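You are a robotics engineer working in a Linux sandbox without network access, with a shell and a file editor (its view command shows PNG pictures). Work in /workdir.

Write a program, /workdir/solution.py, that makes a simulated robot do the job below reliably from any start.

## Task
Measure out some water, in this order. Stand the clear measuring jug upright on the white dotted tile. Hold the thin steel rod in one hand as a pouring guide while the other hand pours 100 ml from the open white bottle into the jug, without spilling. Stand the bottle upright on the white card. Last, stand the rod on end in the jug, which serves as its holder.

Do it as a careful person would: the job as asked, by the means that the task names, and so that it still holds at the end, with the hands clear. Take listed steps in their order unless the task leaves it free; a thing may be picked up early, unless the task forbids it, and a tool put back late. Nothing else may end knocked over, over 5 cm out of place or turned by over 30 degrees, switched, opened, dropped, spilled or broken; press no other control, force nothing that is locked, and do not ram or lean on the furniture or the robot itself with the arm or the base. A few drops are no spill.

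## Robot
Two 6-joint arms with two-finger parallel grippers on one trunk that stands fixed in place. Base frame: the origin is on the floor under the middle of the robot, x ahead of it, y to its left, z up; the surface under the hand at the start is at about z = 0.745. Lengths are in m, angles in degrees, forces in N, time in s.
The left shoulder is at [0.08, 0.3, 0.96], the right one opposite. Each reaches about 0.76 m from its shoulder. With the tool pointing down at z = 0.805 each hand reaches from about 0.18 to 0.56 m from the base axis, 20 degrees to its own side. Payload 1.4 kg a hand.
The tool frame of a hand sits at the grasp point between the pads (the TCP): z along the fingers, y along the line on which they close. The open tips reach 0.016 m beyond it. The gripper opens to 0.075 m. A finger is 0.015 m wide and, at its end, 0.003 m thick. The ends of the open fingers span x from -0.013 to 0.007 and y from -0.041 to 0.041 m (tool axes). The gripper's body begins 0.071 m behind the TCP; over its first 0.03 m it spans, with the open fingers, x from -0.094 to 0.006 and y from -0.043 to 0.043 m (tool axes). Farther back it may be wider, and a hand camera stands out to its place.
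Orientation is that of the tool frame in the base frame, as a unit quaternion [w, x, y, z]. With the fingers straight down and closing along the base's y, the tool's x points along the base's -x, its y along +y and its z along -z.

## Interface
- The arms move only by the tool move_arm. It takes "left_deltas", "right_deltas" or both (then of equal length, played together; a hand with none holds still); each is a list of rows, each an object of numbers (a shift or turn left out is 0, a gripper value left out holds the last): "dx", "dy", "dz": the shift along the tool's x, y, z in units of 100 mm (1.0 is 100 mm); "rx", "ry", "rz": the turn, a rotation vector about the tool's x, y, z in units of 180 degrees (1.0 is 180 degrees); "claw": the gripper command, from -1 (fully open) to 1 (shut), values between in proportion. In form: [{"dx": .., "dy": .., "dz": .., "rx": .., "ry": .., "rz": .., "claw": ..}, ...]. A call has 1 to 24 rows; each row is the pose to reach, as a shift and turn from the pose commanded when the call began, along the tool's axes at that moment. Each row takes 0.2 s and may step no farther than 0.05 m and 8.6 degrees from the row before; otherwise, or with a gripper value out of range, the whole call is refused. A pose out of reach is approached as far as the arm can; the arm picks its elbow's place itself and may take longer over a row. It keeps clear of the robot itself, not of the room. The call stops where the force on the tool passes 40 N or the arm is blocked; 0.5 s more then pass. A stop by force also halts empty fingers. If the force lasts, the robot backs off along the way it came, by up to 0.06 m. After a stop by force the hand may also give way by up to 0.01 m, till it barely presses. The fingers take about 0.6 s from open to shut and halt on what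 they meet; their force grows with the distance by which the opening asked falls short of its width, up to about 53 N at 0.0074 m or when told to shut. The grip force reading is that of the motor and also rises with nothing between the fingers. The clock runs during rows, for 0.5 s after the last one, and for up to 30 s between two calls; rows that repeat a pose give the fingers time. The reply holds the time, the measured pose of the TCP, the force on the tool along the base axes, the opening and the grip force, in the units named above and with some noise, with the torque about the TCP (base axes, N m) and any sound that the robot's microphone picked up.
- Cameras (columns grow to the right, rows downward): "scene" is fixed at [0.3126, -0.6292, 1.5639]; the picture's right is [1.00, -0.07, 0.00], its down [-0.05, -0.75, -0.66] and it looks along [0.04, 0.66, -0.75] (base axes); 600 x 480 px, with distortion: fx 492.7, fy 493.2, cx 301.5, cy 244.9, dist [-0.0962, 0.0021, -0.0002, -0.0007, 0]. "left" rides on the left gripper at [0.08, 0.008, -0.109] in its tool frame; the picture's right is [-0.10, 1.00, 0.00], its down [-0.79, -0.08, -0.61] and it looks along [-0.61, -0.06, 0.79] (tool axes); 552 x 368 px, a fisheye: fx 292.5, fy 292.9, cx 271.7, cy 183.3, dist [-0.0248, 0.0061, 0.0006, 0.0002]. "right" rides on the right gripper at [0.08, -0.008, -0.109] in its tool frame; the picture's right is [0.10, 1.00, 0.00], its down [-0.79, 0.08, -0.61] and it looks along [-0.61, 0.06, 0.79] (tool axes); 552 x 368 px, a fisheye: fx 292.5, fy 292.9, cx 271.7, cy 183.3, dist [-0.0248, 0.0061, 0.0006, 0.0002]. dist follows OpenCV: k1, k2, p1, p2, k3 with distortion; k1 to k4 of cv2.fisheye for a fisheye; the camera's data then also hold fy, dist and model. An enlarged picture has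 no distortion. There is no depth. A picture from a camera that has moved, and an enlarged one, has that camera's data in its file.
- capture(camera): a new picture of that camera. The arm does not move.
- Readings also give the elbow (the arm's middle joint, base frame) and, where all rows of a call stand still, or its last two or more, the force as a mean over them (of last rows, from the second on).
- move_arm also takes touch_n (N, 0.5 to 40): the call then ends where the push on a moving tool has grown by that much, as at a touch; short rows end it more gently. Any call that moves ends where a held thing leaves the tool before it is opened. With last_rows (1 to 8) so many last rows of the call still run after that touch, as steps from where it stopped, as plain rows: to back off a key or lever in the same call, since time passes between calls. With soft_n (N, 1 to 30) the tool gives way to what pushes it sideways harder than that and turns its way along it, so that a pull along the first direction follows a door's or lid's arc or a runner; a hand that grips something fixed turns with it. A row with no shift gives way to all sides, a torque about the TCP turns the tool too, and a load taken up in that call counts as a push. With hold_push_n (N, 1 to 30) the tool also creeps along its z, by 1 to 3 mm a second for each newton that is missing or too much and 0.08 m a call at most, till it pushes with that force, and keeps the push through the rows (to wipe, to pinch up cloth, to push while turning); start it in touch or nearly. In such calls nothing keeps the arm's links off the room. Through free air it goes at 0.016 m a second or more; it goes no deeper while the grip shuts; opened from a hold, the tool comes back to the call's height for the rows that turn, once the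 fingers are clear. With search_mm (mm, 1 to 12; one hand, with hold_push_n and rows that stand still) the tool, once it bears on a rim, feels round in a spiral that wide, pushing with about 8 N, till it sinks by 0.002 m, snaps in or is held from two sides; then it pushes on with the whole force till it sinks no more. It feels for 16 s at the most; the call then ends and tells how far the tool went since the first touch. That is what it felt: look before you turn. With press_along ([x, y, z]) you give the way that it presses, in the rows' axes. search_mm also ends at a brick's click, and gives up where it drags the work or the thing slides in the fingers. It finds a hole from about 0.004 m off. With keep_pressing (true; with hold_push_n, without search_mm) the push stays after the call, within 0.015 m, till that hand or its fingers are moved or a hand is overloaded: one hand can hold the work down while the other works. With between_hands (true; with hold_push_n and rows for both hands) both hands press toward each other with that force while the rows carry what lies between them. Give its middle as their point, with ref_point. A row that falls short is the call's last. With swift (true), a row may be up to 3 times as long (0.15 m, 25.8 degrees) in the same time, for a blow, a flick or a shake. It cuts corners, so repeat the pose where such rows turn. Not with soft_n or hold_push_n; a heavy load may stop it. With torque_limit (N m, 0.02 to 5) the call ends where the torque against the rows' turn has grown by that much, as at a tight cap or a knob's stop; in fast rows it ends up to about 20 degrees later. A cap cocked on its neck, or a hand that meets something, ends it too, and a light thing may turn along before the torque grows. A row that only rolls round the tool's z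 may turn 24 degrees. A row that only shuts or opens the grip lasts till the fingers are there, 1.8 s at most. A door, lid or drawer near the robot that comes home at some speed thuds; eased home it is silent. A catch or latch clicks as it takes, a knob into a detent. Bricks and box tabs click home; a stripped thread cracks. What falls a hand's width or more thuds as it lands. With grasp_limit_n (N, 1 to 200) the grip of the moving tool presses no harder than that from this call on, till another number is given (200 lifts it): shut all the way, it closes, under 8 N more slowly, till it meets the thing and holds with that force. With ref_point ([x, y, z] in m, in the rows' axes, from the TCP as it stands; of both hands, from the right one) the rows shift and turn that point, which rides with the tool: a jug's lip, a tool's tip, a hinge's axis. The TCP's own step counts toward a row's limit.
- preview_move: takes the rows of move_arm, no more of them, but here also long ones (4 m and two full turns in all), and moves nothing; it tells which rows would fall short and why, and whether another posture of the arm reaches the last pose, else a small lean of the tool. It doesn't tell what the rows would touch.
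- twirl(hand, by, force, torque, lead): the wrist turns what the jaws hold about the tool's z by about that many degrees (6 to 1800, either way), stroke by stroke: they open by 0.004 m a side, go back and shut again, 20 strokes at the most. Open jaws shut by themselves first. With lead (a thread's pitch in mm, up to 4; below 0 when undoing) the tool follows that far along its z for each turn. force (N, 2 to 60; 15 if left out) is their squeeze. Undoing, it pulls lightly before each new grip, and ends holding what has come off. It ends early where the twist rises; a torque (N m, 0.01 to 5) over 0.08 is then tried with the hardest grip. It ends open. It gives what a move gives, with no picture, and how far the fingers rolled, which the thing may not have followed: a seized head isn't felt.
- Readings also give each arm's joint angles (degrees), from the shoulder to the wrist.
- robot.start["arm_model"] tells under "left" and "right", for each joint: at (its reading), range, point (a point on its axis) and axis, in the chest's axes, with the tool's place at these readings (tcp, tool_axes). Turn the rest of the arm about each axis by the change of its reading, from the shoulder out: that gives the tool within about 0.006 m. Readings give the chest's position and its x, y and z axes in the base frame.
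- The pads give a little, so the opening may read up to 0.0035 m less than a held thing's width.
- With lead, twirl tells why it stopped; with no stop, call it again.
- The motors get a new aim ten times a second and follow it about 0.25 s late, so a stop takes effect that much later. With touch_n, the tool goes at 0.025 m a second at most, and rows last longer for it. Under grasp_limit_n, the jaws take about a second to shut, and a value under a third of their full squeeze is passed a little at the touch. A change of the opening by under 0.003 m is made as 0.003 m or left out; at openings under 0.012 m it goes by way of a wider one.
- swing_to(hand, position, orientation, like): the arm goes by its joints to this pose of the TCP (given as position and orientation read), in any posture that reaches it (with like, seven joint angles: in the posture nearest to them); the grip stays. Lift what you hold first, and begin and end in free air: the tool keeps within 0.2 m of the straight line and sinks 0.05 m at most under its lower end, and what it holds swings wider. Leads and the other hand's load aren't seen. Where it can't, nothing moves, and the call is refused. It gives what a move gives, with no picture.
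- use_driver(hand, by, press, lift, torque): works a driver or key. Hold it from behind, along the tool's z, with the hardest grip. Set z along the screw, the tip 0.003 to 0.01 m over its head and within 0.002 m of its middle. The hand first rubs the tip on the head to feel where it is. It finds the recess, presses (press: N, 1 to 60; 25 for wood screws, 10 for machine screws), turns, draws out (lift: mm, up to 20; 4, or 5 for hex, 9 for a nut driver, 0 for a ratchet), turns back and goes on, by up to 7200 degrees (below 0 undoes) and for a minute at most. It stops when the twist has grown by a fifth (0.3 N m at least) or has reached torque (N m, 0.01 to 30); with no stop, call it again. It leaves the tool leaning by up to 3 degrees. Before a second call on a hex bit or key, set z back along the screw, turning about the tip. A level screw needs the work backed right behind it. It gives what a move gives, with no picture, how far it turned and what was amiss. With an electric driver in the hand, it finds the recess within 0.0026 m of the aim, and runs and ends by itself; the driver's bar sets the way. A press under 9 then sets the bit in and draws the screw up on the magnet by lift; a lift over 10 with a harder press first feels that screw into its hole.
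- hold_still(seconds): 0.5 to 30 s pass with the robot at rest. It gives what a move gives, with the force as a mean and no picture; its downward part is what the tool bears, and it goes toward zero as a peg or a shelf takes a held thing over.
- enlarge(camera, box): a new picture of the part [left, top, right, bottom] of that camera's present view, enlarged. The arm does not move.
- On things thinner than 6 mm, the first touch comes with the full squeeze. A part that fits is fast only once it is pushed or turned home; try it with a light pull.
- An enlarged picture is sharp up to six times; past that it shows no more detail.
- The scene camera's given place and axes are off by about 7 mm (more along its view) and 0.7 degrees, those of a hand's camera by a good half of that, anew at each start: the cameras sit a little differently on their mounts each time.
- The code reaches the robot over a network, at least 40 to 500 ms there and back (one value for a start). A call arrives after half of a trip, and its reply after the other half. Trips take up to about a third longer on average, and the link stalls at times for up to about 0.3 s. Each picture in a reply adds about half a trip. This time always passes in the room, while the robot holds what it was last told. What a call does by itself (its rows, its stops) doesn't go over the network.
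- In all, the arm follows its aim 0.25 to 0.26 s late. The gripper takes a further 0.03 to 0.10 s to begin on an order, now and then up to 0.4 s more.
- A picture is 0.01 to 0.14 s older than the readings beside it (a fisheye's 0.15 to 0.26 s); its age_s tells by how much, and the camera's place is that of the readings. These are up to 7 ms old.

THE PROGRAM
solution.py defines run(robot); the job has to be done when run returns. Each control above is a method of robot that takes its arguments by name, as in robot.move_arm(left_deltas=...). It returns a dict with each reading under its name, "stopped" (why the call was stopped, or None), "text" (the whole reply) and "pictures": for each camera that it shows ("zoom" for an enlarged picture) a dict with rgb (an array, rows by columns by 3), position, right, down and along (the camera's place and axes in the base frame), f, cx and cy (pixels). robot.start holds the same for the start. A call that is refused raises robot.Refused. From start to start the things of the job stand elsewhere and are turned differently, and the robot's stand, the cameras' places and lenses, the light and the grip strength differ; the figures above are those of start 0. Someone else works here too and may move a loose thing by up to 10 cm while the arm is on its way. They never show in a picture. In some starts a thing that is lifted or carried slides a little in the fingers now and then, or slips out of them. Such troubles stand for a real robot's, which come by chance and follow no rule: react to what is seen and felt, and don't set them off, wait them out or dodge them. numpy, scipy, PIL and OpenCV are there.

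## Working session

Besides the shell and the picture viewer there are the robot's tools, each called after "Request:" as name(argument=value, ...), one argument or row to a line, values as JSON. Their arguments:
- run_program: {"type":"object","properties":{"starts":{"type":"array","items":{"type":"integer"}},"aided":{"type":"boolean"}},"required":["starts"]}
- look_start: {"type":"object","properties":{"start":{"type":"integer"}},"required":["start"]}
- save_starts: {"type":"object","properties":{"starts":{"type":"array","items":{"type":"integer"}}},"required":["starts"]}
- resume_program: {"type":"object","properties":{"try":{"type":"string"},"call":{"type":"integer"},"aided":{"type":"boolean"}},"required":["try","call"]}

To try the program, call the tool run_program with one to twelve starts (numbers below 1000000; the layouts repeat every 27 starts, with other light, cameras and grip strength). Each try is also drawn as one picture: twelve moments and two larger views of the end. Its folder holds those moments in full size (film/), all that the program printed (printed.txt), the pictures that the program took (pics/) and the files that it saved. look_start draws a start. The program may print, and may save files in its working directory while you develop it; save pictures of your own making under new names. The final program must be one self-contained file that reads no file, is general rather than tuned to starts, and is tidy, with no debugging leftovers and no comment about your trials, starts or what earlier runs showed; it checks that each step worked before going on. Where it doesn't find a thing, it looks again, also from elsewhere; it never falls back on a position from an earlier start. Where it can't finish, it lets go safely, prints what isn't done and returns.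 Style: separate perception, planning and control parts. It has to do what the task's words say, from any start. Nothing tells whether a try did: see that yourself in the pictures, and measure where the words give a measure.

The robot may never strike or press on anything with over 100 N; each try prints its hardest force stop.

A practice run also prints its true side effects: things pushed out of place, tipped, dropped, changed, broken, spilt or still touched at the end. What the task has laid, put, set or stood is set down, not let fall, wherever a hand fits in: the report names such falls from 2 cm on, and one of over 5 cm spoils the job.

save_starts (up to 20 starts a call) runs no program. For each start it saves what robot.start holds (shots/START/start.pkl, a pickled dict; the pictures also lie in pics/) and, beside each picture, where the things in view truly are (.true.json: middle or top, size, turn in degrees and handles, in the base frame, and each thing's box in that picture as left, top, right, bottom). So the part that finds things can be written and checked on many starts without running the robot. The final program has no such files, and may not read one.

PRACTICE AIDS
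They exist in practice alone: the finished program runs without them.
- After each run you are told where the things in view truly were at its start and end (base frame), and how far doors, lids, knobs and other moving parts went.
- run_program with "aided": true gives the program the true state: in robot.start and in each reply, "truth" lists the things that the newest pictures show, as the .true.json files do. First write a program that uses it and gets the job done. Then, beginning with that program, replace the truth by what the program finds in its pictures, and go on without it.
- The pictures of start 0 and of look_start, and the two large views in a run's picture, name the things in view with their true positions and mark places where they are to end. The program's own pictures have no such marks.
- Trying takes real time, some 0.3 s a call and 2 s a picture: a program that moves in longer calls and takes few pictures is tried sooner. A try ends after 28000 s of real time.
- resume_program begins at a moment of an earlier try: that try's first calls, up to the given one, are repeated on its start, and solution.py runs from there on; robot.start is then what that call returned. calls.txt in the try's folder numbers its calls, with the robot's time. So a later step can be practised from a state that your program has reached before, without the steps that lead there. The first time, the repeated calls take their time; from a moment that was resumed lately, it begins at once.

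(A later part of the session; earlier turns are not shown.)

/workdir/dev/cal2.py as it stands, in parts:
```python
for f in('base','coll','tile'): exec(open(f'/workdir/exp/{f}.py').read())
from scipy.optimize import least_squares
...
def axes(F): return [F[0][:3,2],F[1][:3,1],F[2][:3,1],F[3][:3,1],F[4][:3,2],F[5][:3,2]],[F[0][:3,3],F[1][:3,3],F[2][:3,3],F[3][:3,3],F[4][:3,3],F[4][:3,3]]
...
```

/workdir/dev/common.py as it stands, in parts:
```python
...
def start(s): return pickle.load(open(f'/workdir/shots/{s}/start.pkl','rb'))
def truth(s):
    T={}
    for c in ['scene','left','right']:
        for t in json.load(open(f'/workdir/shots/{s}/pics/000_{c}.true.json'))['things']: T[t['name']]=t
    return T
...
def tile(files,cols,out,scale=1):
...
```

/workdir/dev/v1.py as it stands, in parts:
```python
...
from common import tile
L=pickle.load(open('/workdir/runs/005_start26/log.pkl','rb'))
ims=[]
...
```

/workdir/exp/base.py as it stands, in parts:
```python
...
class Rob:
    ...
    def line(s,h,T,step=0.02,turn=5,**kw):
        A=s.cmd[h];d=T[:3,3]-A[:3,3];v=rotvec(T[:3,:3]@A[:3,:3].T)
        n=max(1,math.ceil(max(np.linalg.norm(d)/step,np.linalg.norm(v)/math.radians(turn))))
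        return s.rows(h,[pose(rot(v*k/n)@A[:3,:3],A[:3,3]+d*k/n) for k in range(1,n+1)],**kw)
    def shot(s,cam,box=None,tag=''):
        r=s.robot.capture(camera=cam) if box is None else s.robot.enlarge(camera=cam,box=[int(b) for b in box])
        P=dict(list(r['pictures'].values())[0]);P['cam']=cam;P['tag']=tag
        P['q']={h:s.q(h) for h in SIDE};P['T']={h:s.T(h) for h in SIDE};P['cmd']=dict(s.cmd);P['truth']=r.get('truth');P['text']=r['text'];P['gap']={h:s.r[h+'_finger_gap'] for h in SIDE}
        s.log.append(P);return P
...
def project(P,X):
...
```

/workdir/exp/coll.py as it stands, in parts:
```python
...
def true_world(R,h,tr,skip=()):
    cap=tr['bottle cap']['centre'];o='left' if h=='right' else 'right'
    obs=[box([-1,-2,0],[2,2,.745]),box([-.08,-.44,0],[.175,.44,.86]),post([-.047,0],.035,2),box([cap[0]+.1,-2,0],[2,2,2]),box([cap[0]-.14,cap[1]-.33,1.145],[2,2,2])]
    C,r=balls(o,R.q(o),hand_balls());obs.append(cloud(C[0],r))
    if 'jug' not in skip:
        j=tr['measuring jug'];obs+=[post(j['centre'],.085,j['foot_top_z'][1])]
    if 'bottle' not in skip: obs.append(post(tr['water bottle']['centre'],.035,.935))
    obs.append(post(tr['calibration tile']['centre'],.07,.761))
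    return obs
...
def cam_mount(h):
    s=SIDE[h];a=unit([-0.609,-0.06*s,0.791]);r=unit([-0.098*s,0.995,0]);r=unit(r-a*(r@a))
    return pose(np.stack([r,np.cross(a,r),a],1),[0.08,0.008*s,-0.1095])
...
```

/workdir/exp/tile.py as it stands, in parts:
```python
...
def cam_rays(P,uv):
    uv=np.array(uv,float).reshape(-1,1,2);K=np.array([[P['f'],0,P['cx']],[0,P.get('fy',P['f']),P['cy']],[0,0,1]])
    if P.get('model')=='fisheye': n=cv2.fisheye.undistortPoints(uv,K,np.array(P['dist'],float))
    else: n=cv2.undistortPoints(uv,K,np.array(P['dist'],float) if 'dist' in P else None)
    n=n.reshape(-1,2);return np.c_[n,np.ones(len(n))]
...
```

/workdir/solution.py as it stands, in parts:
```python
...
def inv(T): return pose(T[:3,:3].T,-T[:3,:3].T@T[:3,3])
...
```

View /workdir/dev/a.png

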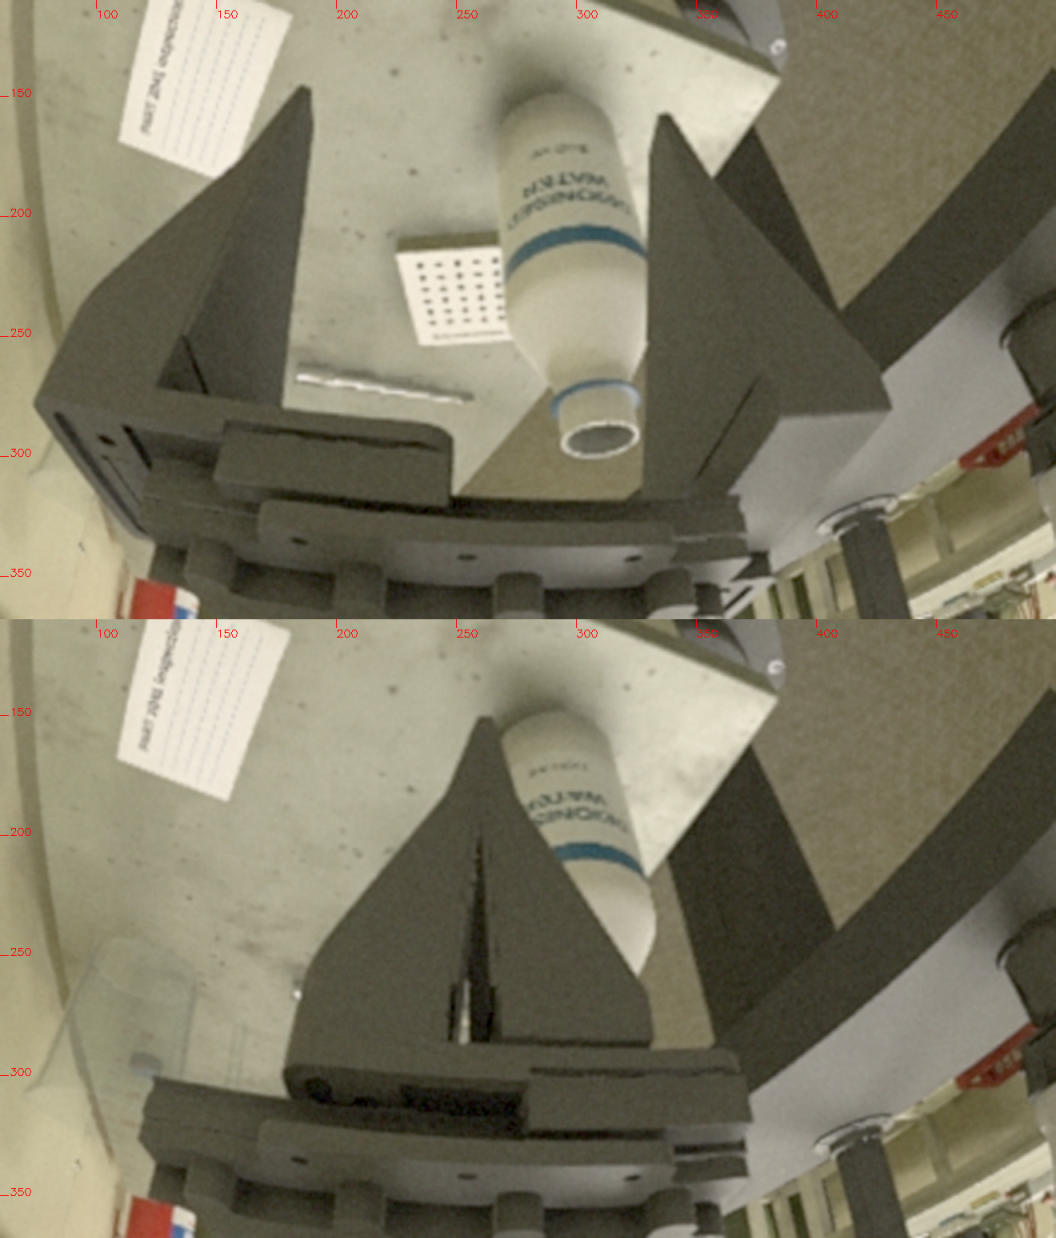

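```bash
cd /workdir/dev; cat > o1.py <<'E'
for f in('base','coll','tile'): exec(open(f'/workdir/exp/{f}.py').read())
from common import start,truth,tile
ims=[]
for s in range(27):
    P=start(s)['pictures']['scene'];cap=truth(s)['bottle cap']['centre']
    xs=np.arange(0.12,-0.42,-0.002)+cap[0];ys=np.arange(0.15,-0.65,-0.002)+cap[1]
    X=np.stack([*np.meshgrid(xs,ys,indexing='ij'),np.full((len(xs),len(ys)),.745)],-1)
    uv=project(P,X.reshape(-1,3)).reshape(len(xs),len(ys),2).astype(np.float32)
    im=cv2.remap(P['rgb'][:,:,::-1],uv,None,cv2.INTER_LINEAR);cv2.line(im,(0,230),(400,230),(0,0,255));cv2.line(im,(0,20),(400,20),(0,0,255));cv2.putText(im,str(s),(5,15),0,.5,(0,255,255));ims.append(im)
tile(ims,5,'a.png',0.8)
L=pickle.load(open('/workdir/runs/005_start26/log.pkl','rb'));P=[P for P in L if P['cam']=='right'][0];M=cam_mount('right')
for uv in [(186.3,146.3),(161,176.7),(97.5,233.7),(74.6,277.5),(178,278.7),(190,160),(337,157.5),(330.5,175),(431,280),(405,235),(248,290),(248,318),(360,318),(120,335)]:
    d=M[:3,:3]@cam_rays(P,[uv])[0];print(uv,(M[:3,3]+d*(0.006-M[0,3])/d[0]).round(4))
E
python3 o1.py
```

```text
(186.3, 146.3) [ 0.006  -0.0428  0.0109]
(161, 176.7) [ 0.006  -0.0479 -0.0148]
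(97.5, 233.7) [ 0.006  -0.0625 -0.0503]
(74.6, 277.5) [ 0.006  -0.0632 -0.0698]
(178, 278.7) [ 0.006  -0.0287 -0.0632]
(190, 160) [ 0.006  -0.0381 -0.0008]
(337, 157.5) [0.006  0.0322 0.0119]
(330.5, 175) [ 0.006   0.0261 -0.0038]
(431, 280) [ 0.006   0.0552 -0.0614]
(405, 235) [ 0.006   0.0514 -0.0396]
(248, 290) [ 0.006  -0.0076 -0.0647]
(248, 318) [ 0.006  -0.0072 -0.074 ]
(360, 318) [ 0.006   0.025  -0.0738]
(120, 335) [ 0.006  -0.0415 -0.0848]
```

View /workdir/dev/a.png

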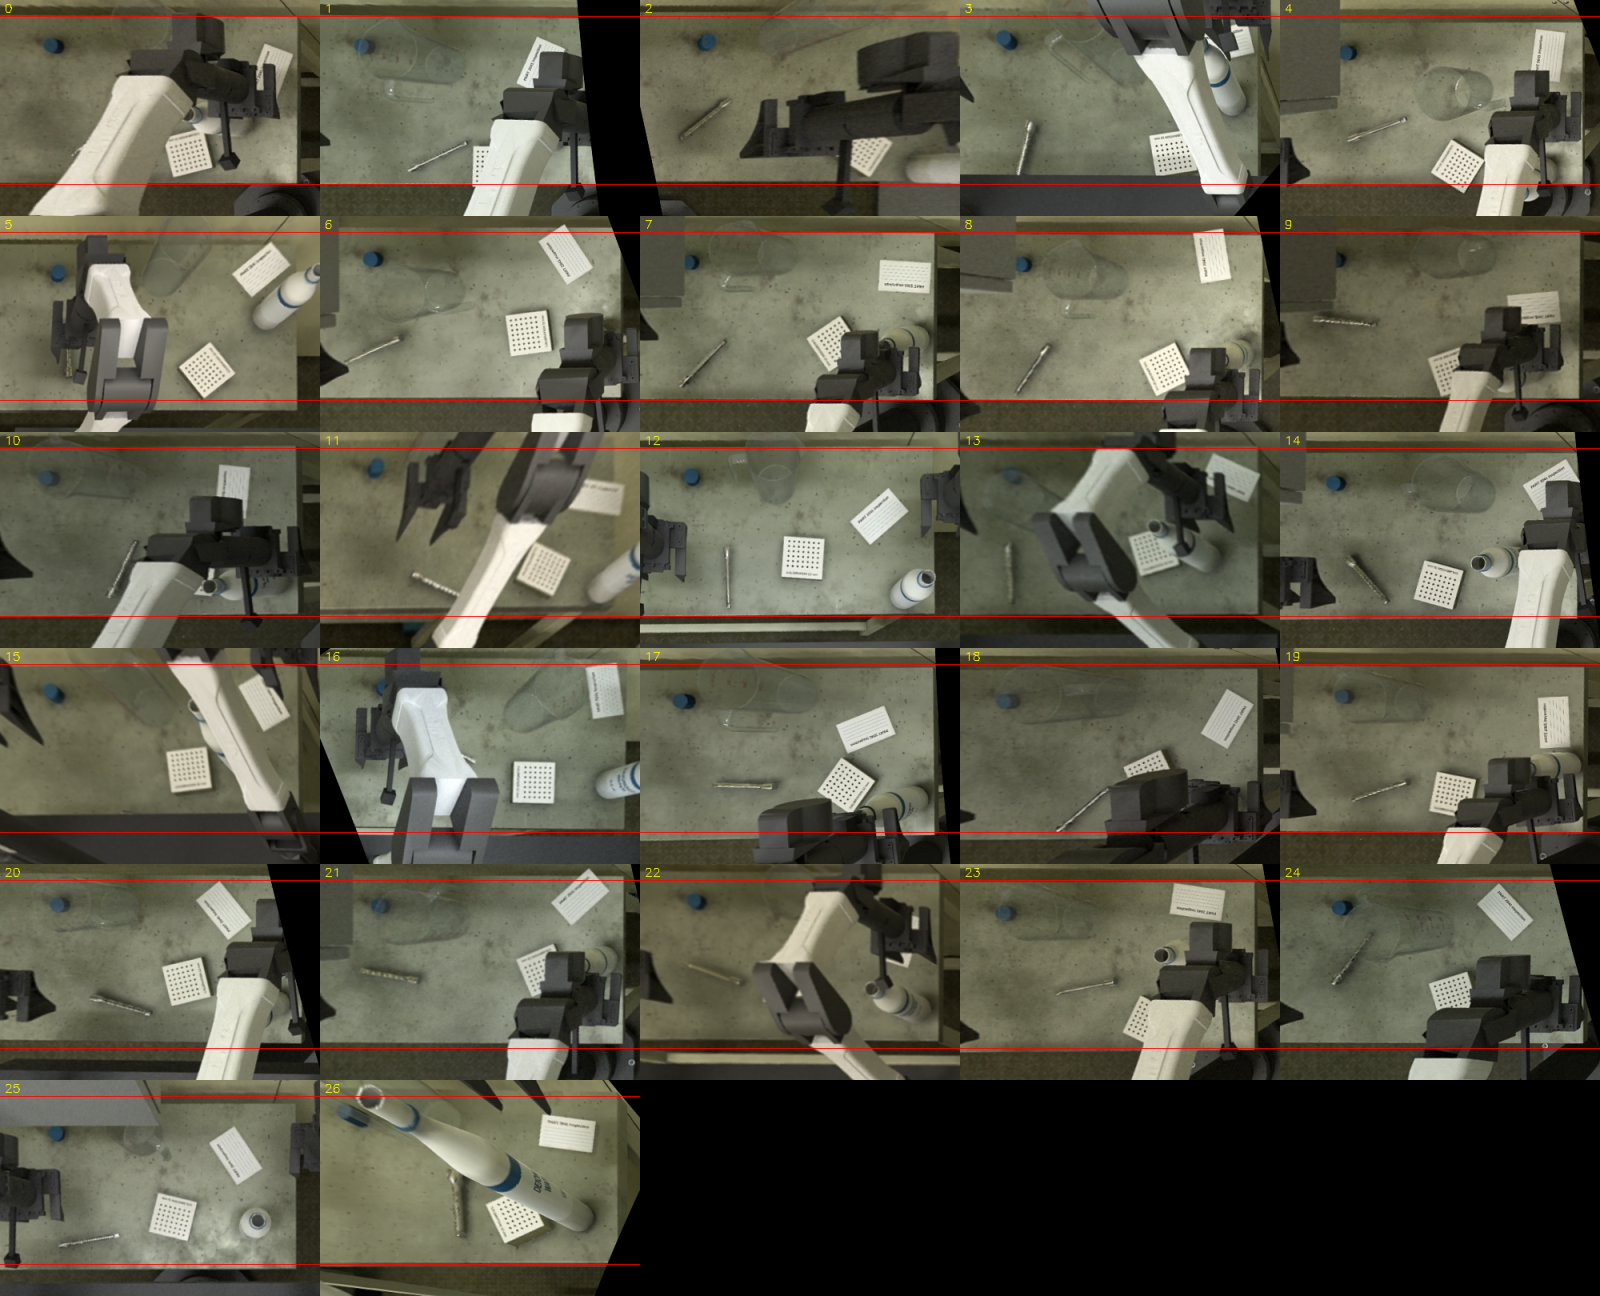

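```bash
cd /workdir; mkdir -p src; cat > src/00_head.py <<'E'
"""Measure 100 ml of water into a jug, with a steel rod as a pouring guide.

Parts: geometry, arm model, perception, planning, control, and the job itself.
Lengths are in metres and angles in radians; poses are 4 x 4 matrices in the base frame.
"""
import math
from dataclasses import dataclass, field

import cv2
import numpy as np
from scipy import ndimage
from scipy.optimize import least_squares
from scipy.spatial.transform import Rotation

rad = np.radians


class Trouble(Exception):
    """A step did not work out."""


E
cat > src/10_geometry.py <<'E'
# ======================================================================================
# Geometry
# ======================================================================================

UP = np.array([0.0, 0.0, 1.0])
X, Y, Z = 0, 1, 2


def norm(v):
    return np.linalg.norm(v, axis=-1)


def unit(v):
    v = np.asarray(v, float)
    return v / np.maximum(norm(v), 1e-12)[..., None]


def wrap(angle):
    return (angle + math.pi) % (2 * math.pi) - math.pi


def heading(angle):
    """Level unit vector(s) at this angle from the x axis."""
    return np.stack([np.cos(angle), np.sin(angle), np.zeros_like(angle, float)], -1)


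def shift(v):
    v = np.asarray(v, float)
    out = np.broadcast_to(np.eye(4), v.shape[:-1] + (4, 4)).copy()
    out[..., :3, 3] = v
    return out


def turn(axis, angle):
    """Rotation(s) about a coordinate axis."""
    out = np.broadcast_to(np.eye(4), np.shape(angle) + (4, 4)).copy()
    j, k = (axis + 1) % 3, (axis + 2) % 3
    out[..., j, j] = out[..., k, k] = np.cos(angle)
    out[..., k, j] = np.sin(angle)
    out[..., j, k] = -np.sin(angle)
    return out


def twist(rotation_vector, translation=(0.0, 0.0, 0.0)):
    out = shift(translation)
    out[:3, :3] = cv2.Rodrigues(np.asarray(rotation_vector, float))[0]
    return out


def rotation_vector(pose):
    return Rotation.from_matrix(pose[..., :3, :3]).as_rotvec()


def inverse(pose):
    return np.linalg.inv(pose)


def apply(pose, points):
    return np.asarray(points, float) @ pose[:3, :3].T + pose[:3, 3]


def difference(a, b):
    """Turn and shift that take pose b to pose a, along the base axes."""
    return rotation_vector(a @ inverse(b)), a[..., :3, 3] - b[..., :3, 3]


def blend(a, b, share):
    spin, way = difference(b, a)
    out = twist(spin * share) @ a
    out[:3, 3] = a[:3, 3] + way * share
    return out


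def line(a, b, step=0.01, swing=rad(3)):
    """Poses along the straight way from a to b, without a itself."""
    spin, way = difference(b, a)
    count = max(1, math.ceil(max(norm(way) / step, norm(spin) / swing)))
    return np.array([blend(a, b, (i + 1) / count) for i in range(count)])


def grid(*axes):
    """All combinations of the given values, one flat array for each axis."""
    return [a.ravel() for a in np.meshgrid(*axes, indexing="ij")]


E
cat > src/20_model.py <<'E'
# ======================================================================================
# Arm model
# ======================================================================================

SIDES = {"left": 1, "right": -1}
FULL_GAP = 0.075
# Joints: base yaw, shoulder, elbow, wrist pitch, wrist yaw, roll.
JOINT_PLACES = np.array([[0, 0, 0], [0.02, 0, 0], [0, 0, 0.264], [0.245, 0, 0.06], [0.074, 0, 0], [0, 0, 0]])
JOINT_AXES = (Z, Y, Y, Y, Z, X)
JOINT_ZEROS = np.array([0, 0, math.pi / 2, 0, 0, 0])
# The limits keep away from the stretched elbow and from the wrist's singular posture.
JOINT_LOW = rad([-140, -84, 34, -85, -77, -116])
JOINT_HIGH = rad([140, 114, 171, 85, 77, 116])
FLANGE_TO_TOOL = turn(Y, math.pi / 2) @ shift([0.044, 0, 0.1663])
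LINK_MASSES = ((1, (0, 0, 0.13), 1.4), (2, (0.12, 0, 0.055), 1.0), (3, (0.06, 0, 0.05), 0.45),
               (4, (0, 0, 0), 0.4), (5, (-0.044, 0, -0.1), 0.7))
JOINT_FLEX = rad([0, 0.06, 0.03, 0.42, 0.4, 0])  # per N m
# Expected size of the errors: base turn and shift, joint zeros, camera turn and shift.
ERROR_SIZES = np.r_[rad([0.5, 0.5, 0.7]), [0.007] * 3, rad([0.1, 1.5, 1.5, 3, 3, 3]), [rad(0.3)] * 3, [0.003] * 3]


def tool_pose(position, azimuth, pitch, roll=0.0):
    """Tool that points towards the azimuth, pitched down; at roll 0 its camera is on the lower side."""
    return shift(position) @ turn(Z, azimuth) @ turn(Y, pitch) @ turn(X, roll) @ turn(Y, math.pi / 2)


def link_frames(base, joints):
    """Frames of the six links, the last being the tool: (..., 6, 4, 4)."""
    joints = np.asarray(joints) - JOINT_ZEROS
    frames, frame = [], base
    for i in range(6):
        frame = frame @ shift(JOINT_PLACES[i]) @ turn(JOINT_AXES[i], joints[..., i])
        frames.append(frame)
    frames[-1] = frames[-1] @ FLANGE_TO_TOOL
    return np.stack(frames, -3)


def solve_joints(base, tool):
    """Closed-form inverse kinematics with the elbow up; NaN where the arm is too short."""
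    flange = inverse(base) @ tool @ inverse(FLANGE_TO_TOOL)
    yaw = np.arctan2(flange[..., 1, 3], flange[..., 0, 3])
    flange = turn(Z, -yaw) @ flange
    pitch = np.arctan2(-flange[..., 2, 0], flange[..., 0, 0])
    wrist_yaw = np.arcsin(np.clip(flange[..., 1, 0], -1, 1))
    rest = turn(Z, -wrist_yaw) @ turn(Y, -pitch) @ flange
    roll = np.arctan2(rest[..., 2, 1], rest[..., 1, 1])
    out = flange[..., 0, 3] - JOINT_PLACES[1, 0] - JOINT_PLACES[4, 0] * np.cos(pitch)
    high = flange[..., 2, 3] + JOINT_PLACES[4, 0] * np.sin(pitch)
    upper, fore = norm(JOINT_PLACES[2]), norm(JOINT_PLACES[3])
    cosine = (out ** 2 + high ** 2 - upper ** 2 - fore ** 2) / (2 * upper * fore)
    bend = np.arccos(np.where(np.abs(cosine) <= 1, cosine, np.nan))
    shoulder = np.arctan2(out, high) - np.arctan2(fore * np.sin(bend), upper + fore * np.cos(bend))
    elbow = bend + math.atan2(JOINT_PLACES[3, 2], JOINT_PLACES[3, 0])
    return np.stack([yaw, shoulder, elbow, wrap(pitch - shoulder - elbow + math.pi / 2), wrist_yaw, roll], -1)


class ArmModel:
    """Relates what an arm reads to where it truly is."""

    def __init__(self, name, camera_mount):
        self.name = name
        self.read_base = shift([0.06, 0.3 * SIDES[name], 0.96])
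        self.read_mount = camera_mount
        self.payload = 0.0
        self.set_errors(np.zeros(len(ERROR_SIZES)))

    def set_errors(self, errors):
        self.errors = errors
        self.base = self.read_base @ twist(errors[0:3], errors[3:6])
        self.zeros = errors[6:12]
        self.mount = self.read_mount @ twist(errors[12:15], errors[15:18])

    def sag(self, joints):
        frames = link_frames(self.read_base, joints)
        torque = np.zeros(np.shape(joints))
        for link, centre, mass in LINK_MASSES + ((5, (0, 0, 0), self.payload),):
            place = frames[..., link, :3, :3] @ np.array(centre, float) + frames[..., link, :3, 3]
            for i in range(1, min(link, 4) + 1):
                moment = np.cross(place - frames[..., i, :3, 3], -9.81 * mass * UP)
                torque[..., i] += (moment * frames[..., i, :3, JOINT_AXES[i]]).sum(-1)
        return JOINT_FLEX * torque

    def true_joints(self, read_tool):
        joints = solve_joints(self.read_base, read_tool)
        return joints + self.zeros + self.sag(joints)

    def read_tool(self, joints):
        joints = joints - self.zeros
        return link_frames(self.read_base, joints - self.sag(joints))[..., 5, :, :]

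    def frames(self, joints):
        return link_frames(self.base, joints)

    def tool(self, joints):
        return self.frames(joints)[..., 5, :, :]

    def solve(self, tool):
        return solve_joints(self.base, tool)

    def slack(self, joints):
        """Angle left to the nearest joint limit; negative if out of reach."""
        joints = joints - self.zeros
        return np.nan_to_num(np.minimum(joints - JOINT_LOW, JOINT_HIGH - joints).min(-1), nan=-1.0)


def calibrate(models, sightings):
    """Fit the arms' errors to sightings of the tile: (model, pose of the tool as read, tile in the camera).

    Returns the pose of the tile's dot grid and each sighting's misfit.
    """
    def seen(model, joints, in_camera):
        return model.tool(joints + model.zeros) @ model.mount @ in_camera

    groups = []
    for model in models:
        joints = np.array([solve_joints(m.read_base, tool) for m, tool, _ in sightings if m is model])
        groups.append((model, joints + model.sag(joints), np.array([s[2] for s in sightings if s[0] is model])))
    first = seen(*groups[0])[0]
    size = len(ERROR_SIZES)

    def tile_pose(values):
        return shift([values[-3], values[-2], TILE_TOP]) @ turn(Z, values[-1])

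    def misfits(values):
        rows = []
        for i, group in enumerate(groups):
            group[0].set_errors(values[i * size:(i + 1) * size] * ERROR_SIZES)
            spin, way = difference(seen(*group), tile_pose(values))
            rows.append(np.c_[spin / rad(0.13), way / 0.0007])
        return np.vstack(rows)

    guess = np.r_[np.zeros(size * len(models)), first[:2, 3], math.atan2(first[1, 0], first[0, 0])]
    values = least_squares(lambda v: np.r_[misfits(v).ravel(), v[:-3]], guess, x_scale="jac").x
    return tile_pose(values), np.sqrt((misfits(values) ** 2).mean(1))


E
cat > src/30_views.py <<'E'
# ======================================================================================
# Perception: pictures
# ======================================================================================

BENCH = 0.745
TILE_TOP = BENCH + 0.016


def gripper_outlines(gap):
    """Convex pieces of the gripper that its own camera sees, in the tool frame."""
    pieces = [[(x, y, z) for x in (-0.094, 0.006) for y in (-0.047, 0.047) for z in (-0.1, -0.062)]]
    for side in (-1, 1):
        shape = [(0.006, 0, 0.016), (-0.008, 0, 0.016), (0.006, 0.005, 0.016), (0.006, 0.011, -0.012),
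                 (0.006, 0.027, -0.048), (0.006, 0.028, -0.07), (0.006, -0.001, -0.07), (-0.05, -0.001, -0.04)]
        pieces.append([(x, side * (gap / 2 + y), z) for x, y, z in shape])
    return [np.array(piece) for piece in pieces]


class View:
    """A picture from a hand's camera, with the camera's true pose."""

    def __init__(self, picture, model, gap):
        self.rgb = picture["rgb"]
        self.size = np.array(self.rgb.shape[1::-1])
        self.focal = np.array([picture["f"], picture.get("fy", picture["f"])])
        self.centre = np.array([picture["cx"], picture["cy"]])
        self.fisheye = np.array(picture["dist"], float) if picture.get("model") == "fisheye" else None
        self.model, self.gap = model, gap
        self.read_tool = camera_pose(picture) @ inverse(model.read_mount)
        self.locate()

    def locate(self):
        self.tool = self.model.tool(self.model.true_joints(self.read_tool))
        self.pose = self.tool @ self.model.mount
        self.eye = self.pose[:3, 3]
        self.free = np.ones(self.rgb.shape[:2], np.uint8)
        for piece in gripper_outlines(self.gap):
            self.hide(apply(self.tool, piece), 0.002)

    def hide(self, points, margin=0.0):
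        """Mark the convex outline of these points as not to be used."""
        pixels = self.project(points)
        if np.isfinite(pixels).all():
            outline = cv2.convexHull(np.clip(pixels, -5000, 5000).astype(np.int32))
            width = round(2 * margin * self.focal[0] / norm(points.mean(0) - self.eye))
            cv2.fillConvexPoly(self.free, outline, 0)
            cv2.polylines(self.free, [outline], True, 0, max(1, min(width, 100)))

    def project(self, points):
        local = (np.asarray(points, float) - self.eye) @ self.pose[:3, :3]
        if self.fisheye is None:
            scale = 1 / np.where(local[..., 2] > 0.005, local[..., 2], np.nan)
        else:
            off_axis = norm(local[..., :2]) + 1e-12
            angle = np.arctan2(off_axis, local[..., 2])
            scale = angle * np.polyval([*self.fisheye[::-1], 1], np.minimum(angle, 1.6) ** 2) / off_axis
        return self.centre + self.focal * local[..., :2] * scale[..., None]

    def normalised(self, pixels):
        flat = (np.asarray(pixels, float).reshape(-1, 2) - self.centre) / self.focal
        if self.fisheye is None:
            return flat
        return cv2.fisheye.undistortPoints(flat[:, None], np.eye(3), self.fisheye)[:, 0]

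    def rays(self, pixels):
        flat = self.normalised(pixels)
        return unit(np.c_[flat, np.ones(len(flat))] @ self.pose[:3, :3].T)

    def on_level(self, pixels, height):
        rays = self.rays(pixels)
        return self.eye + rays * ((height - self.eye[2]) / rays[:, 2:])

    def usable(self, pixels):
        inside = ((pixels >= 1) & (pixels <= self.size - 2)).all(-1)
        if self.fisheye is not None:
            inside &= norm(pixels - self.centre) < 1.02 * self.focal[0]
        index = np.where(inside[..., None], pixels + 0.5, 0).astype(int)
        return inside & (self.free[index[..., 1], index[..., 0]] > 0)

    def box_round(self, points):
        """Square part of this picture that holds the points, as far as they are in it."""
        pixels = np.clip(self.project(points), 0, self.size)
        low, high = np.nanmin(pixels, 0), np.nanmax(pixels, 0)
        side = int(np.clip((high - low).max(), self.size[0] / 6, self.size[1]))
        corner = np.clip((low + high - side) / 2, 0, self.size - side).astype(int)
        return [int(v) for v in (*corner, *(corner + side))]


def camera_pose(picture):
    pose = shift(picture["position"])
    pose[:3, :3] = Rotation.from_matrix(np.array([picture["right"], picture["down"], picture["along"]]).T).as_matrix()
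    return pose


def sample(image, pixels):
    """Bilinear look-up in an image at an array of pixel positions."""
    flat = np.nan_to_num(pixels, nan=-1.0).astype(np.float32).reshape(-1, 2)
    count = len(flat)
    flat = np.pad(flat, ((0, -count % 1024), (0, 0))).reshape(-1, 1024, 2)
    values = cv2.remap(image, flat, None, cv2.INTER_LINEAR, borderMode=cv2.BORDER_REPLICATE)
    return values.reshape((-1,) + image.shape[2:])[:count].reshape(pixels.shape[:-1] + image.shape[2:])


def blur(image, sigma):
    return cv2.GaussianBlur(image, (0, 0), sigma)


def grey(view):
    return view.rgb.astype(np.float32).mean(2)


def ring(centre, radius, count=24):
    return np.asarray(centre, float) + radius * heading(np.arange(count) * 2 * math.pi / count)


E
cat > src/32_tile.py <<'E'
# ======================================================================================
# Perception: the tile
# ======================================================================================

DOT_PITCH = 0.012
TILE_DOTS = np.array([[(i - 3) * DOT_PITCH, (j - 2.5) * DOT_PITCH, 0] for i in range(7) for j in range(6)])
TILE_MIDDLE = np.array([0, -0.0085, 0])  # from the middle of the dots, towards the lettering


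def dark_spots(view, size):
    """Centres of small dark spots on a lighter ground; size is their spacing in pixels."""
    smooth = blur(grey(view), max(0.5, size / 25))
    ground = cv2.morphologyEx(smooth, cv2.MORPH_CLOSE, np.ones((int(size * 0.8) | 1,) * 2, np.uint8))
    depth = 1 - smooth / np.maximum(ground, 10)
    count, _, boxes, _ = cv2.connectedComponentsWithStats((depth > 0.28).astype(np.uint8))
    spots = []
    for left, top, width, height, area in boxes[1:count]:
        if area < 0.5 * width * height or not size / 8 < max(width, height) < 0.7 * size or min(left, top) < 2:
            continue
        weight = np.maximum(depth[top - 1:top + height + 1, left - 1:left + width + 1] - 0.12, 0)
        spots.append(np.array(ndimage.center_of_mass(weight))[::-1] + [left - 1, top - 1])
    spots = np.array(spots).reshape(-1, 2)
    return spots[view.usable(spots)]


def dot_lattices(view, spots):
    """Yields the spots that form a full 7 x 6 lattice, in the order of TILE_DOTS up to a half turn."""
    places = view.on_level(spots, TILE_TOP)[:, :2]
    flat = view.normalised(spots)
    apart = norm(places[:, None] - places)
    for seed in np.argsort(np.abs(np.sort(apart, 1)[:, 1:5] - DOT_PITCH).sum(1))[:15]:
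        steps = places[np.argsort(apart[seed])[1:5]] - places[seed]
        areas = steps[0, 0] * steps[:, 1] - steps[0, 1] * steps[:, 0]
        if areas.max() < 0.4 * DOT_PITCH ** 2:
            continue
        cells = (places - places[seed]) @ np.linalg.inv(np.array([steps[0], steps[areas.argmax()]]))
        for reach, slack in ((1, 0.25), (2, 0.25), (3, 0.15), (6, 0.12), (6, 0.1)):
            whole = np.round(cells)
            fits = (np.abs(cells - whole).max(1) < slack) & (np.abs(whole).max(1) <= reach)
            mapping = cv2.findHomography(flat[fits], whole[fits])[0] if fits.sum() >= 6 else None
            if mapping is None:
                break
            cells = cv2.perspectiveTransform(flat[None], mapping)[0]
        else:
            table = np.full((13, 13), -1)
            table[tuple((whole[fits] + 6).astype(int).T)] = np.flatnonzero(fits)
            for turned in (table, np.rot90(table)):
                for i, j in zip(*grid(range(7), range(8))):
                    if (turned[i:i + 7, j:j + 6] >= 0).all():
                        yield spots[turned[i:i + 7, j:j + 6].ravel()]


def tile_in_camera(view, near):
    """Pose of the tile's dot grid in the camera frame, or None."""
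    spots = dark_spots(view, DOT_PITCH * view.focal[0] / norm(near - view.eye))
    if len(spots) < len(TILE_DOTS):
        return None
    for dots in dot_lattices(view, spots):
        flat = view.normalised(dots)
        _, spin, way = cv2.solvePnP(TILE_DOTS, flat, np.eye(3), None, flags=cv2.SOLVEPNP_IPPE)
        spin, way = cv2.solvePnPRefineLM(TILE_DOTS, flat, np.eye(3), None, spin, way)
        pose = twist(spin.ravel(), way.ravel())
        local = apply(pose, TILE_DOTS)
        if norm(local[:, :2] / local[:, 2:] - flat).max() * way[2, 0] > 0.0005:
            continue
        # The tile reaches farther beyond the dots on the side of its lettering.
        strips = np.array([[(x, y, 0) for x in np.linspace(-0.04, 0.04, 9)] for y in (-0.054, 0.054)])
        light = np.median(sample(grey(view), view.project(apply(view.pose @ pose, strips))), 1)
        return pose if light[0] > light[1] else pose @ turn(Z, math.pi)
    return None


E
cat > src/40_planning.py <<'E'
# ======================================================================================
# Planning: free space
# ======================================================================================

# The arm as balls (x, y, z, radius) in the frames of its links.
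LINK_BALLS = {1: [(0, 0, z, 0.038) for z in (0.1, 0.16, 0.22)],
              2: [(0, 0, 0, 0.05), (0.04, 0, 0.05, 0.045)] + [(x, 0, 0.06, 0.036) for x in (0.09, 0.14, 0.19, 0.245)],
              3: [(0.04, 0, 0.03, 0.035), (0.074, 0, 0.065, 0.04)]}
PALM_BALLS = ([(-0.044, 0, z, 0.032) for z in (-0.166, -0.135, -0.105)]
              + [(0.09, 0, -0.122, 0.023), (0.055, 0, -0.122, 0.01), (0.02, 0, -0.122, 0.01)]
              + [(x, y, -0.08, 0.019) for x in (-0.011, -0.044, -0.077) for y in (-0.027, 0, 0.027)])
FINGER_BALLS = [(0, 0.002, 0.01, 0.007), (-0.003, 0.004, -0.002, 0.009), (-0.006, 0.006, -0.016, 0.012),
                (-0.006, 0.011, -0.036, 0.014), (-0.027, 0.008, -0.03, 0.014), (-0.006, 0.014, -0.055, 0.016),
                (-0.035, 0.014, -0.052, 0.016), (-0.06, 0.016, -0.052, 0.013), (-0.085, 0.018, -0.053, 0.011)]


def hand_balls(gap):
    return np.array(PALM_BALLS + [(x, side * (gap / 2 + y), z, r) for side in (-1, 1) for x, y, z, r in FINGER_BALLS])


def arm_balls(model, joints, hand):
    """Centres (..., n, 3) and radii of the balls that stand for the arm and for the hand with its load."""
    frames = model.frames(joints)
    centres, radii = [], []
    for link, balls in [*LINK_BALLS.items(), (5, hand)]:
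        balls, frame = np.array(balls, float), frames[..., link, :, :]
        centres.append(balls[:, :3] @ np.swapaxes(frame[..., :3, :3], -1, -2) + frame[..., None, :3, 3])
        radii.append(balls[:, 3])
    return np.concatenate(centres, -2), np.concatenate(radii)


def block(low, high):
    """An obstacle is a function that gives the distance of points from it."""
    middle, half = (np.array(high) + low) / 2, (np.array(high) - low) / 2

    def distance(points):
        out = np.abs(points - middle) - half
        return norm(np.maximum(out, 0)) + np.minimum(out.max(-1), 0)
    return distance


def post(place, radius, top):
    def distance(points):
        out = np.stack([norm(points[..., :2] - place[:2]) - radius, points[..., 2] - top], -1)
        return norm(np.maximum(out, 0)) + np.minimum(out.max(-1), 0)
    return distance


def cluster(centres, radii):
    def distance(points):
        square = (points ** 2).sum(-1)[..., None] - 2 * points @ centres.T + (centres ** 2).sum(-1)
        return (np.sqrt(np.maximum(square, 0)) - radii).min(-1)
    return distance


def bench_top(points):
    return points[..., 2] - BENCH


def furniture(bench_edge):
    """The robot's stand and mast, and the wall and the wall cupboard behind the bench's front edge."""
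    return [block([-0.08, -0.44, 0], [0.175, 0.44, 0.86]), post(np.array([-0.047, 0]), 0.035, 2.0),
            block([bench_edge + 0.44, -2, 0], [2, 2, 2]), block([bench_edge + 0.2, -0.08, 1.145], [2, 2, 2])]


class Space:
    """What one arm, with a given hand and load, may do among obstacles."""

    def __init__(self, model, hand, obstacles):
        self.model, self.hand, self.obstacles = model, hand, obstacles
        self.random = np.random.default_rng(0)

    def clearance(self, joints):
        """Distance from the nearest obstacle; negative where the posture is out of reach."""
        joints = np.asarray(joints)
        reached = self.model.slack(joints) >= 0
        out = np.full(joints.shape[:-1], -1.0)
        if reached.any():
            centres, radii = arm_balls(self.model, joints[reached], self.hand)
            out[reached] = np.min([(obstacle(centres) - radii).min(-1) for obstacle in self.obstacles], 0)
        return out

    def route(self, start, goal, margin=0.025):
        """Joint postures that lead from start to goal, or None."""
        start = np.clip(start, JOINT_LOW + self.model.zeros + 1e-6, JOINT_HIGH + self.model.zeros - 1e-6)
        ends = self.clearance([start, goal]) - 0.002

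        def free(a, b):
            joints = np.linspace(a, b, int(np.abs(b - a).max() / 0.04) + 2)
            allowed = [end + 0.04 * np.abs(joints - at).max(1) for end, at in zip(ends, (start, goal))]
            return (self.clearance(joints) >= np.minimum(margin, np.minimum(*allowed))).all()

        if free(start, goal):
            return [goal]
        spread = self.random.uniform(0.1, 0.9, (500, 1))
        stops = start + (goal - start) * self.random.uniform(0, 1, (500, 1)) + spread * self.random.normal(size=(500, 6))
        stops = stops[self.clearance(stops) >= margin]
        stops = stops[np.argsort(norm(stops - start) + norm(stops - goal))]
        early, late = [], []
        for stop in stops:
            leaves, arrives = free(start, stop), free(stop, goal)
            if leaves and arrives:
                return [stop, goal]
            early += [stop] * bool(leaves)
            late += [stop] * bool(arrives)
        for first in early[:20]:
            for second in late[:20]:
                if free(first, second):
                    return [first, second, goal]
        return None

    def viewpoints(self, target, radius, distances, elevations, margin=0.03):
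        """Postures from which a ball round the target shows whole, beyond the fingertips."""
        count = 6000
        distance, elevation = self.random.uniform(*distances, count), self.random.uniform(*elevations, count)
        azimuth, spin = self.random.uniform(-math.pi, math.pi, (2, count))
        spare = np.maximum(rad(14) - radius / distance, 0)
        across, down = self.random.uniform(-0.4, 0.4, count), rad(-22) + spare * self.random.uniform(-1, 1, count)
        cameras = (tool_pose(target, azimuth, elevation, spin) @ shift(np.outer(-distance, UP))
                   @ turn(Y, -across) @ turn(X, down))
        joints = self.model.solve(cameras @ inverse(self.model.mount))
        return joints[self.clearance(joints) >= margin]


def varied(postures, start, count):
    """Postures as unlike each other as may be, in an order that makes for short ways."""
    chosen = [postures[norm(postures - start).argmin()]]
    weights = np.array([1, 1.5, 1.5, 1.2, 1.2, 0.6])
    while len(chosen) < count:
        chosen.append(postures[np.min([norm((postures - c) * weights) for c in chosen], 0).argmax()])
    tour = [start]
    while chosen:
        tour.append(chosen.pop(int(np.argmin([np.abs(c - tour[-1]).max() for c in chosen]))))
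    return tour[1:]


E
cat > src/50_control.py <<'E'
# ======================================================================================
# Control
# ======================================================================================

MAX_ROWS = 24


class Link:
    """The robot's calls, and its newest readings."""

    def __init__(self, robot):
        self.robot, self.readings = robot, robot.start

    def call(self, name, **arguments):
        try:
            reply = getattr(self.robot, name)(**arguments)
        except self.robot.Refused as refusal:
            raise Trouble(f"the robot refused {name}: {refusal}") from None
        if "left_position" in reply:
            self.readings = reply
        return reply

    def wait(self, seconds):
        self.call("hold_still", seconds=seconds)


class Arm:
    """Moves one arm to true poses, and takes pictures with its camera."""

    def __init__(self, link, name):
        self.link, self.name = link, name
        self.aim = self.read_pose()  # the reading that the present command is expected to give
        self.load = np.empty((0, 4))  # what the hand carries, as balls in the tool frame
        picture = link.call("capture", camera=name)["pictures"][name]
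        self.model = ArmModel(name, inverse(self.aim) @ camera_pose(picture))

    def reading(self, what):
        return self.link.readings[f"{self.name}_{what}"]

    def read_pose(self):
        pose = shift(self.reading("position"))
        pose[:3, :3] = Rotation.from_quat(np.roll(self.reading("orientation"), -1)).as_matrix()
        return pose

    @property
    def gap(self):
        return self.reading("finger_gap")

    @property
    def joints(self):
        return self.model.true_joints(self.read_pose())

    @property
    def pose(self):
        return self.model.tool(self.joints)

    def balls(self):
        return np.vstack([hand_balls(self.gap), self.load])

    def send(self, aims, gap=None, **options):
        """Play poses, as they are to read, one a row. Returns why the robot stopped, or None."""
        for first in range(0, len(aims), MAX_ROWS):
            part = aims[first:first + MAX_ROWS]
            steps = inverse(self.aim) @ part
            values = np.c_[steps[:, :3, 3] * 10, rotation_vector(steps) / math.pi]
            rows = [dict(zip(("dx", "dy", "dz", "rx", "ry", "rz"), map(float, row))) for row in values]
            if gap is not None:
                rows[0]["claw"] = float(np.clip(1 - 2 * gap / FULL_GAP, -1, 1))
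            stopped = self.link.call("move_arm", **{f"{self.name}_deltas": rows}, **options)["stopped"]
            self.aim = self.read_pose() if stopped else part[-1]
            if stopped:
                return stopped
        return None

    def follow(self, postures, step=0.035, swing=rad(7), **options):
        """Pass through closely spaced joint postures, at no more than this step and swing a row."""
        aims = [self.aim, *self.model.read_tool(np.array(postures))]
        spin, way = difference(np.array(aims[1:]), np.array(aims[:-1]))
        progress = np.r_[0, np.cumsum(np.maximum(norm(way) / step, norm(spin) / swing) + 1e-9)]
        count = math.ceil(progress[-1]) + 1
        # Half steps at both ends make for a soft start and stop.
        marks = np.r_[(np.arange(count - 1) + 0.5) / (count - 1), 1] * progress[-1]
        index = np.interp(marks, progress, np.arange(len(aims)))
        below = np.minimum(index.astype(int), len(aims) - 2)
        return self.send(np.array([blend(aims[i], aims[i + 1], at - i) for i, at in zip(below, index)]), **options)

    def travel(self, route, **options):
        """Go through free air by way of these joint postures."""
        corners = [self.model.true_joints(self.aim), *route]
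        postures = np.vstack([np.linspace(a, b, int(np.abs(b - a).max() / 0.02) + 2)[1:]
                              for a, b in zip(corners, corners[1:])])
        stopped = self.follow(postures, **options)
        if stopped:
            raise Trouble(f"the {self.name} arm was stopped: {stopped}")
        self.aim = blend(self.aim, self.read_pose(), 0.3)

    def glide(self, *poses, step=0.02, swing=rad(5), **options):
        """Take the tool along straight lines through these true poses. Returns why it stopped, or None."""
        corners = [self.model.tool(self.model.true_joints(self.aim)), *poses]
        postures = self.model.solve(np.concatenate([line(a, b) for a, b in zip(corners, corners[1:])]))
        if not np.isfinite(postures).all():
            raise Trouble(f"a pose is out of the {self.name} arm's reach")
        return self.follow(postures, step, swing, **options)

    def settle(self, pose, tolerance=0.001):
        """Work off the lag that friction and load leave."""
        for _ in range(3):
            spin, way = difference(pose, self.pose)
            if norm(way) < tolerance and norm(spin) < 8 * tolerance:
                return
            self.aim = self.read_pose()
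            self.glide(pose)

    def grip(self, gap, **options):
        self.send(np.array([self.aim] * 3), gap, **options)

    def look(self):
        picture = self.link.call("capture", camera=self.name)["pictures"][self.name]
        return View(picture, self.model, self.gap)

    def zoom(self, wide, points):
        picture = self.link.call("enlarge", camera=self.name, box=wide.box_round(points))["pictures"]["zoom"]
        return View(picture, self.model, self.gap)


E
cat > dev/rec.py <<'E'

# ---- dev recorder
import pickle as _pickle, time as _time, os as _os
np.set_printoptions(precision=4,suppress=True,linewidth=170)
_REC={'views':[],'calls':0,'truth':None,'tag':''}
_call=Link.call
def _rec_call(self,name,**a):
    r=_call(self,name,**a);_REC['calls']+=1
    if r.get('truth'):
        _REC['truth']={**(_REC['truth'] or {}),**{t['name']:t for t in r['truth']}}
    if r.get('stopped'): print('  [stop]',_REC['calls'],name,r['stopped'])
    if 'sound' in r['text'] or 'hear' in r['text']: print('  [sound]',_REC['calls'],[l for l in r['text'].split('\n') if 'sound' in l or 'hear' in l])
    return r
Link.call=_rec_call
_vinit=View.__init__
def _rec_view(self,picture,model,gap):
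    _vinit(self,picture,model,gap)
    p={k:v for k,v in picture.items() if k!='rgb'};p['png']=cv2.imencode('.png',picture['rgb'])[1]
    _REC['views'].append(dict(picture=p,hand=model.name,gap=gap,errors=model.errors.copy(),mount=model.read_mount,payload=model.payload,truth=_REC['truth'],call=_REC['calls'],tag=_REC['tag']))
View.__init__=_rec_view
def tag(t): _REC['tag']=t
_run=run
def run(robot):
    t=_time.time()
    if robot.start.get('truth'): _REC['truth']={x['name']:x for x in robot.start['truth']}
    try: _run(robot)
    finally:
        _pickle.dump(_REC['views'],open('views.pkl','wb'));print('real time',round(_time.time()-t),'calls',_REC['calls'],'pictures',len(_REC['views']))
E
cat > exp/e3.py <<'E'
def true_obs(arms,arm,skip=()):
    tr=_REC['truth'];o=[a for a in arms.values() if a is not arm][0]
    obs=[bench_top]+furniture(tr['bottle cap']['centre'][0]-.34)+[cluster(*arm_balls(o.model,o.joints,o.balls())),post(np.array(tr['calibration tile']['centre']),.07,TILE_TOP)]
    if 'jug' not in skip: obs.append(post(np.array(tr['measuring jug']['centre']),.088,tr['measuring jug']['foot_top_z'][1]))
    if 'bottle' not in skip: obs.append(post(np.array(tr['water bottle']['centre']),.035,.935))
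    return obs
def prelude(robot):
    link=Link(robot);link.wait(.5);arms={h:Arm(link,h) for h in SIDES};L,R=arms['left'],arms['right']
    a=L.pose;a[0,3]=.28;L.glide(a,tool_pose([.28,.3,1.0],0,rad(75)))
    a=R.pose;a[2,3]=.93;a[0,3]=min(a[0,3],.48);R.glide(a,tool_pose([a[0,3],-.32,1.0],0,rad(75)))
    c=np.array(_REC['truth']['calibration tile']['centre'])+[0,0,.008];sight=[];tag('cal')
    for arm in arms.values():
        sp=Space(arm.model,arm.balls(),true_obs(arms,arm));home=arm.joints
        V=sp.viewpoints(c,.06,(.2,.36),(rad(35),rad(88)));print(len(V),'viewpoints')
        for q in varied(V,arm.joints,9):
            r=sp.route(arm.joints,q)
            if r is None: print('no route');continue
            arm.travel(r);w=arm.look();z=arm.zoom(w,ring(c,.085));T=tile_in_camera(z,c)
            if T is None: print('no tile',len(_REC['views'])-1)
            else: sight.append((arm.model,z.read_tool,T))
        arm.travel(sp.route(arm.joints,home))
    t=_time.time();T,mis=calibrate([a.model for a in arms.values()],sight);print('cal',_time.time()-t,apply(T,TILE_MIDDLE)-c,mis.round(1))
    for a in arms.values(): print(a.name,(a.model.errors/ERROR_SIZES).round(1))
    return link,arms,T
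def run(robot):
    link,arms,T=prelude(robot);tr=_REC['truth']
    for name,h,rr,dist in (('measuring jug','left',.1,(.25,.36)),('measuring jug','right',.1,(.25,.42)),('water bottle','right',.1,(.26,.34)),('extension bar','left',.08,(.18,.26))):
        arm=arms[h];sp=Space(arm.model,arm.balls(),true_obs(arms,arm));home=arm.joints;c=np.array(tr[name]['centre']);tag(name)
        V=sp.viewpoints(c,rr,dist,(rad(5),rad(88)));print(name,len(V))
        for q in varied(V,arm.joints,5):
            r=sp.route(arm.joints,q)
            if r is None: print('no route');continue
            arm.travel(r);w=arm.look();z=arm.zoom(w,np.vstack([ring(c+[0,0,s*tr[name]['size'][2]/2],tr[name]['size'][0]/2+.005) for s in (-1,1)]))
        arm.travel(sp.route(arm.joints,home))
E
cat > mk.sh <<'E'
#!/bin/bash
# usage: mk.sh [extra files...]  -> solution.py (dev build with recorder)
cd /workdir; cat src/[0-5]*.py "$@" dev/rec.py > solution.py; python3 -c "import ast;ast.parse(open('solution.py').read())"
E
chmod +x mk.sh; ./mk.sh exp/e3.py
```

```text
(no output)
```

Request:
run_program(
  starts=[4],
  aided=true,
)

```text
start 4: the program ran to its end; ended at 171 s after 131 calls; force stops 0; side effects: none; picture: runs/007_start4/film.png
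truly, at the start (base frame, m): measuring jug middle [0.48, -0.065, 0.817], turned -108.0 degrees; calibration tile middle [0.293, -0.015, 0.753], turned 148.0 degrees; extension bar middle [0.386, 0.193, 0.754], turned -70.0 degrees; water bottle middle [0.278, -0.231, 0.839], turned -140.0 degrees; index card middle [0.573, -0.24, 0.746], turned -7.0 degrees; bottle cap middle [0.58, 0.27, 0.753], turned 0.0 degrees
truly, at the end (base frame, m): measuring jug middle [0.48, -0.065, 0.817], turned -108.0 degrees; calibration tile middle [0.293, -0.015, 0.753], turned 148.0 degrees; extension bar middle [0.386, 0.193, 0.754], turned -70.0 degrees; water bottle middle [0.278, -0.231, 0.839], turned -140.0 degrees; index card middle [0.573, -0.24, 0.746], turned -7.0 degrees; bottle cap middle [0.58, 0.27, 0.753], turned 0.0 degrees
883 viewpoints
no tile 9
no tile 15
779 viewpoints
no tile 21
cal 0.10305953025817871 [-0.0021  0.0026  0.    ] [0.4 1.3 0.6 0.2 0.5 0.7 0.3 1.2 0.8 1.1 1.4 0.5 1.2 0.5 0.9]
left [ 0.2 -1.4 -0.4 -0.2 -0.  -0.1 -0.1 -0.2  0.3 -0.1  0.3  0.2 -0.5 -0.8 -0.2 -1.2  0.5  0.5]
right [-0.7 -2.2  0.2  0.2  0.   0.1  0.   0.   0.4 -0.1  0.   0.4  0.4  0.9  1.1 -1.2  1.2  2. ]
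measuring jug 277
measuring jug 433
water bottle 839
extension bar 866
no route
real time 138 calls 131 pictures 74
```

```bash
cd /workdir/dev; cat > lib.py <<'E'
import glob,pickle,sys,os
for _f in sorted(glob.glob('/workdir/src/[0-5]*.py')): exec(compile(open(_f).read(),_f,'exec'))
from common import tile as montage
np.set_printoptions(precision=4,suppress=True,linewidth=170)
def load(run,final=True):
    d=glob.glob(f'/workdir/runs/{run}*')[0] if not run.startswith('/') else run
    L=pickle.load(open(d+'/views.pkl','rb'));last={r['hand']:r['errors'] for r in L};out=[]
    for r in L:
        m=ArmModel(r['hand'],r['mount']);m.set_errors(last[r['hand']] if final else r['errors']);m.payload=r['payload']
        p=dict(r['picture']);p['rgb']=cv2.imdecode(p['png'],1);v=View(p,m,r['gap']);v.tag=r['tag'];v.truth=r['truth'];v.call=r['call'];v.index=len(out);out.append(v)
    return out
def bgr(v,mask=False):
    im=v.rgb[:,:,::-1].copy()
    if mask:
        cv2.drawContours(im,cv2.findContours(v.free,1,1)[0],-1,(255,0,255),1)
    cv2.putText(im,str(v.index),(4,14),0,.5,(0,255,255));return im
def dots(im,v,pts,col=(0,0,255),s=1):
    for u in v.project(np.reshape(pts,(-1,3))):
        if np.isfinite(u).all() and np.abs(u).max()<5000: cv2.circle(im,tuple(((u+.5)*s*16-8).astype(int)),8,col,-1,cv2.LINE_AA,4)
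    return im
E
python3 - <<'E'
from lib import *
V=load('007')
montage([bgr(v) for v in V if v.tag=='measuring jug' and v.fisheye is None],4,'a.png',0.85)
montage([bgr(v) for v in V if v.tag in('water bottle','extension bar') and v.fisheye is None]+[bgr(V[i],1) for i in (9,15,21)],4,'b.png',0.8)
E
```

```text
(no output)
```

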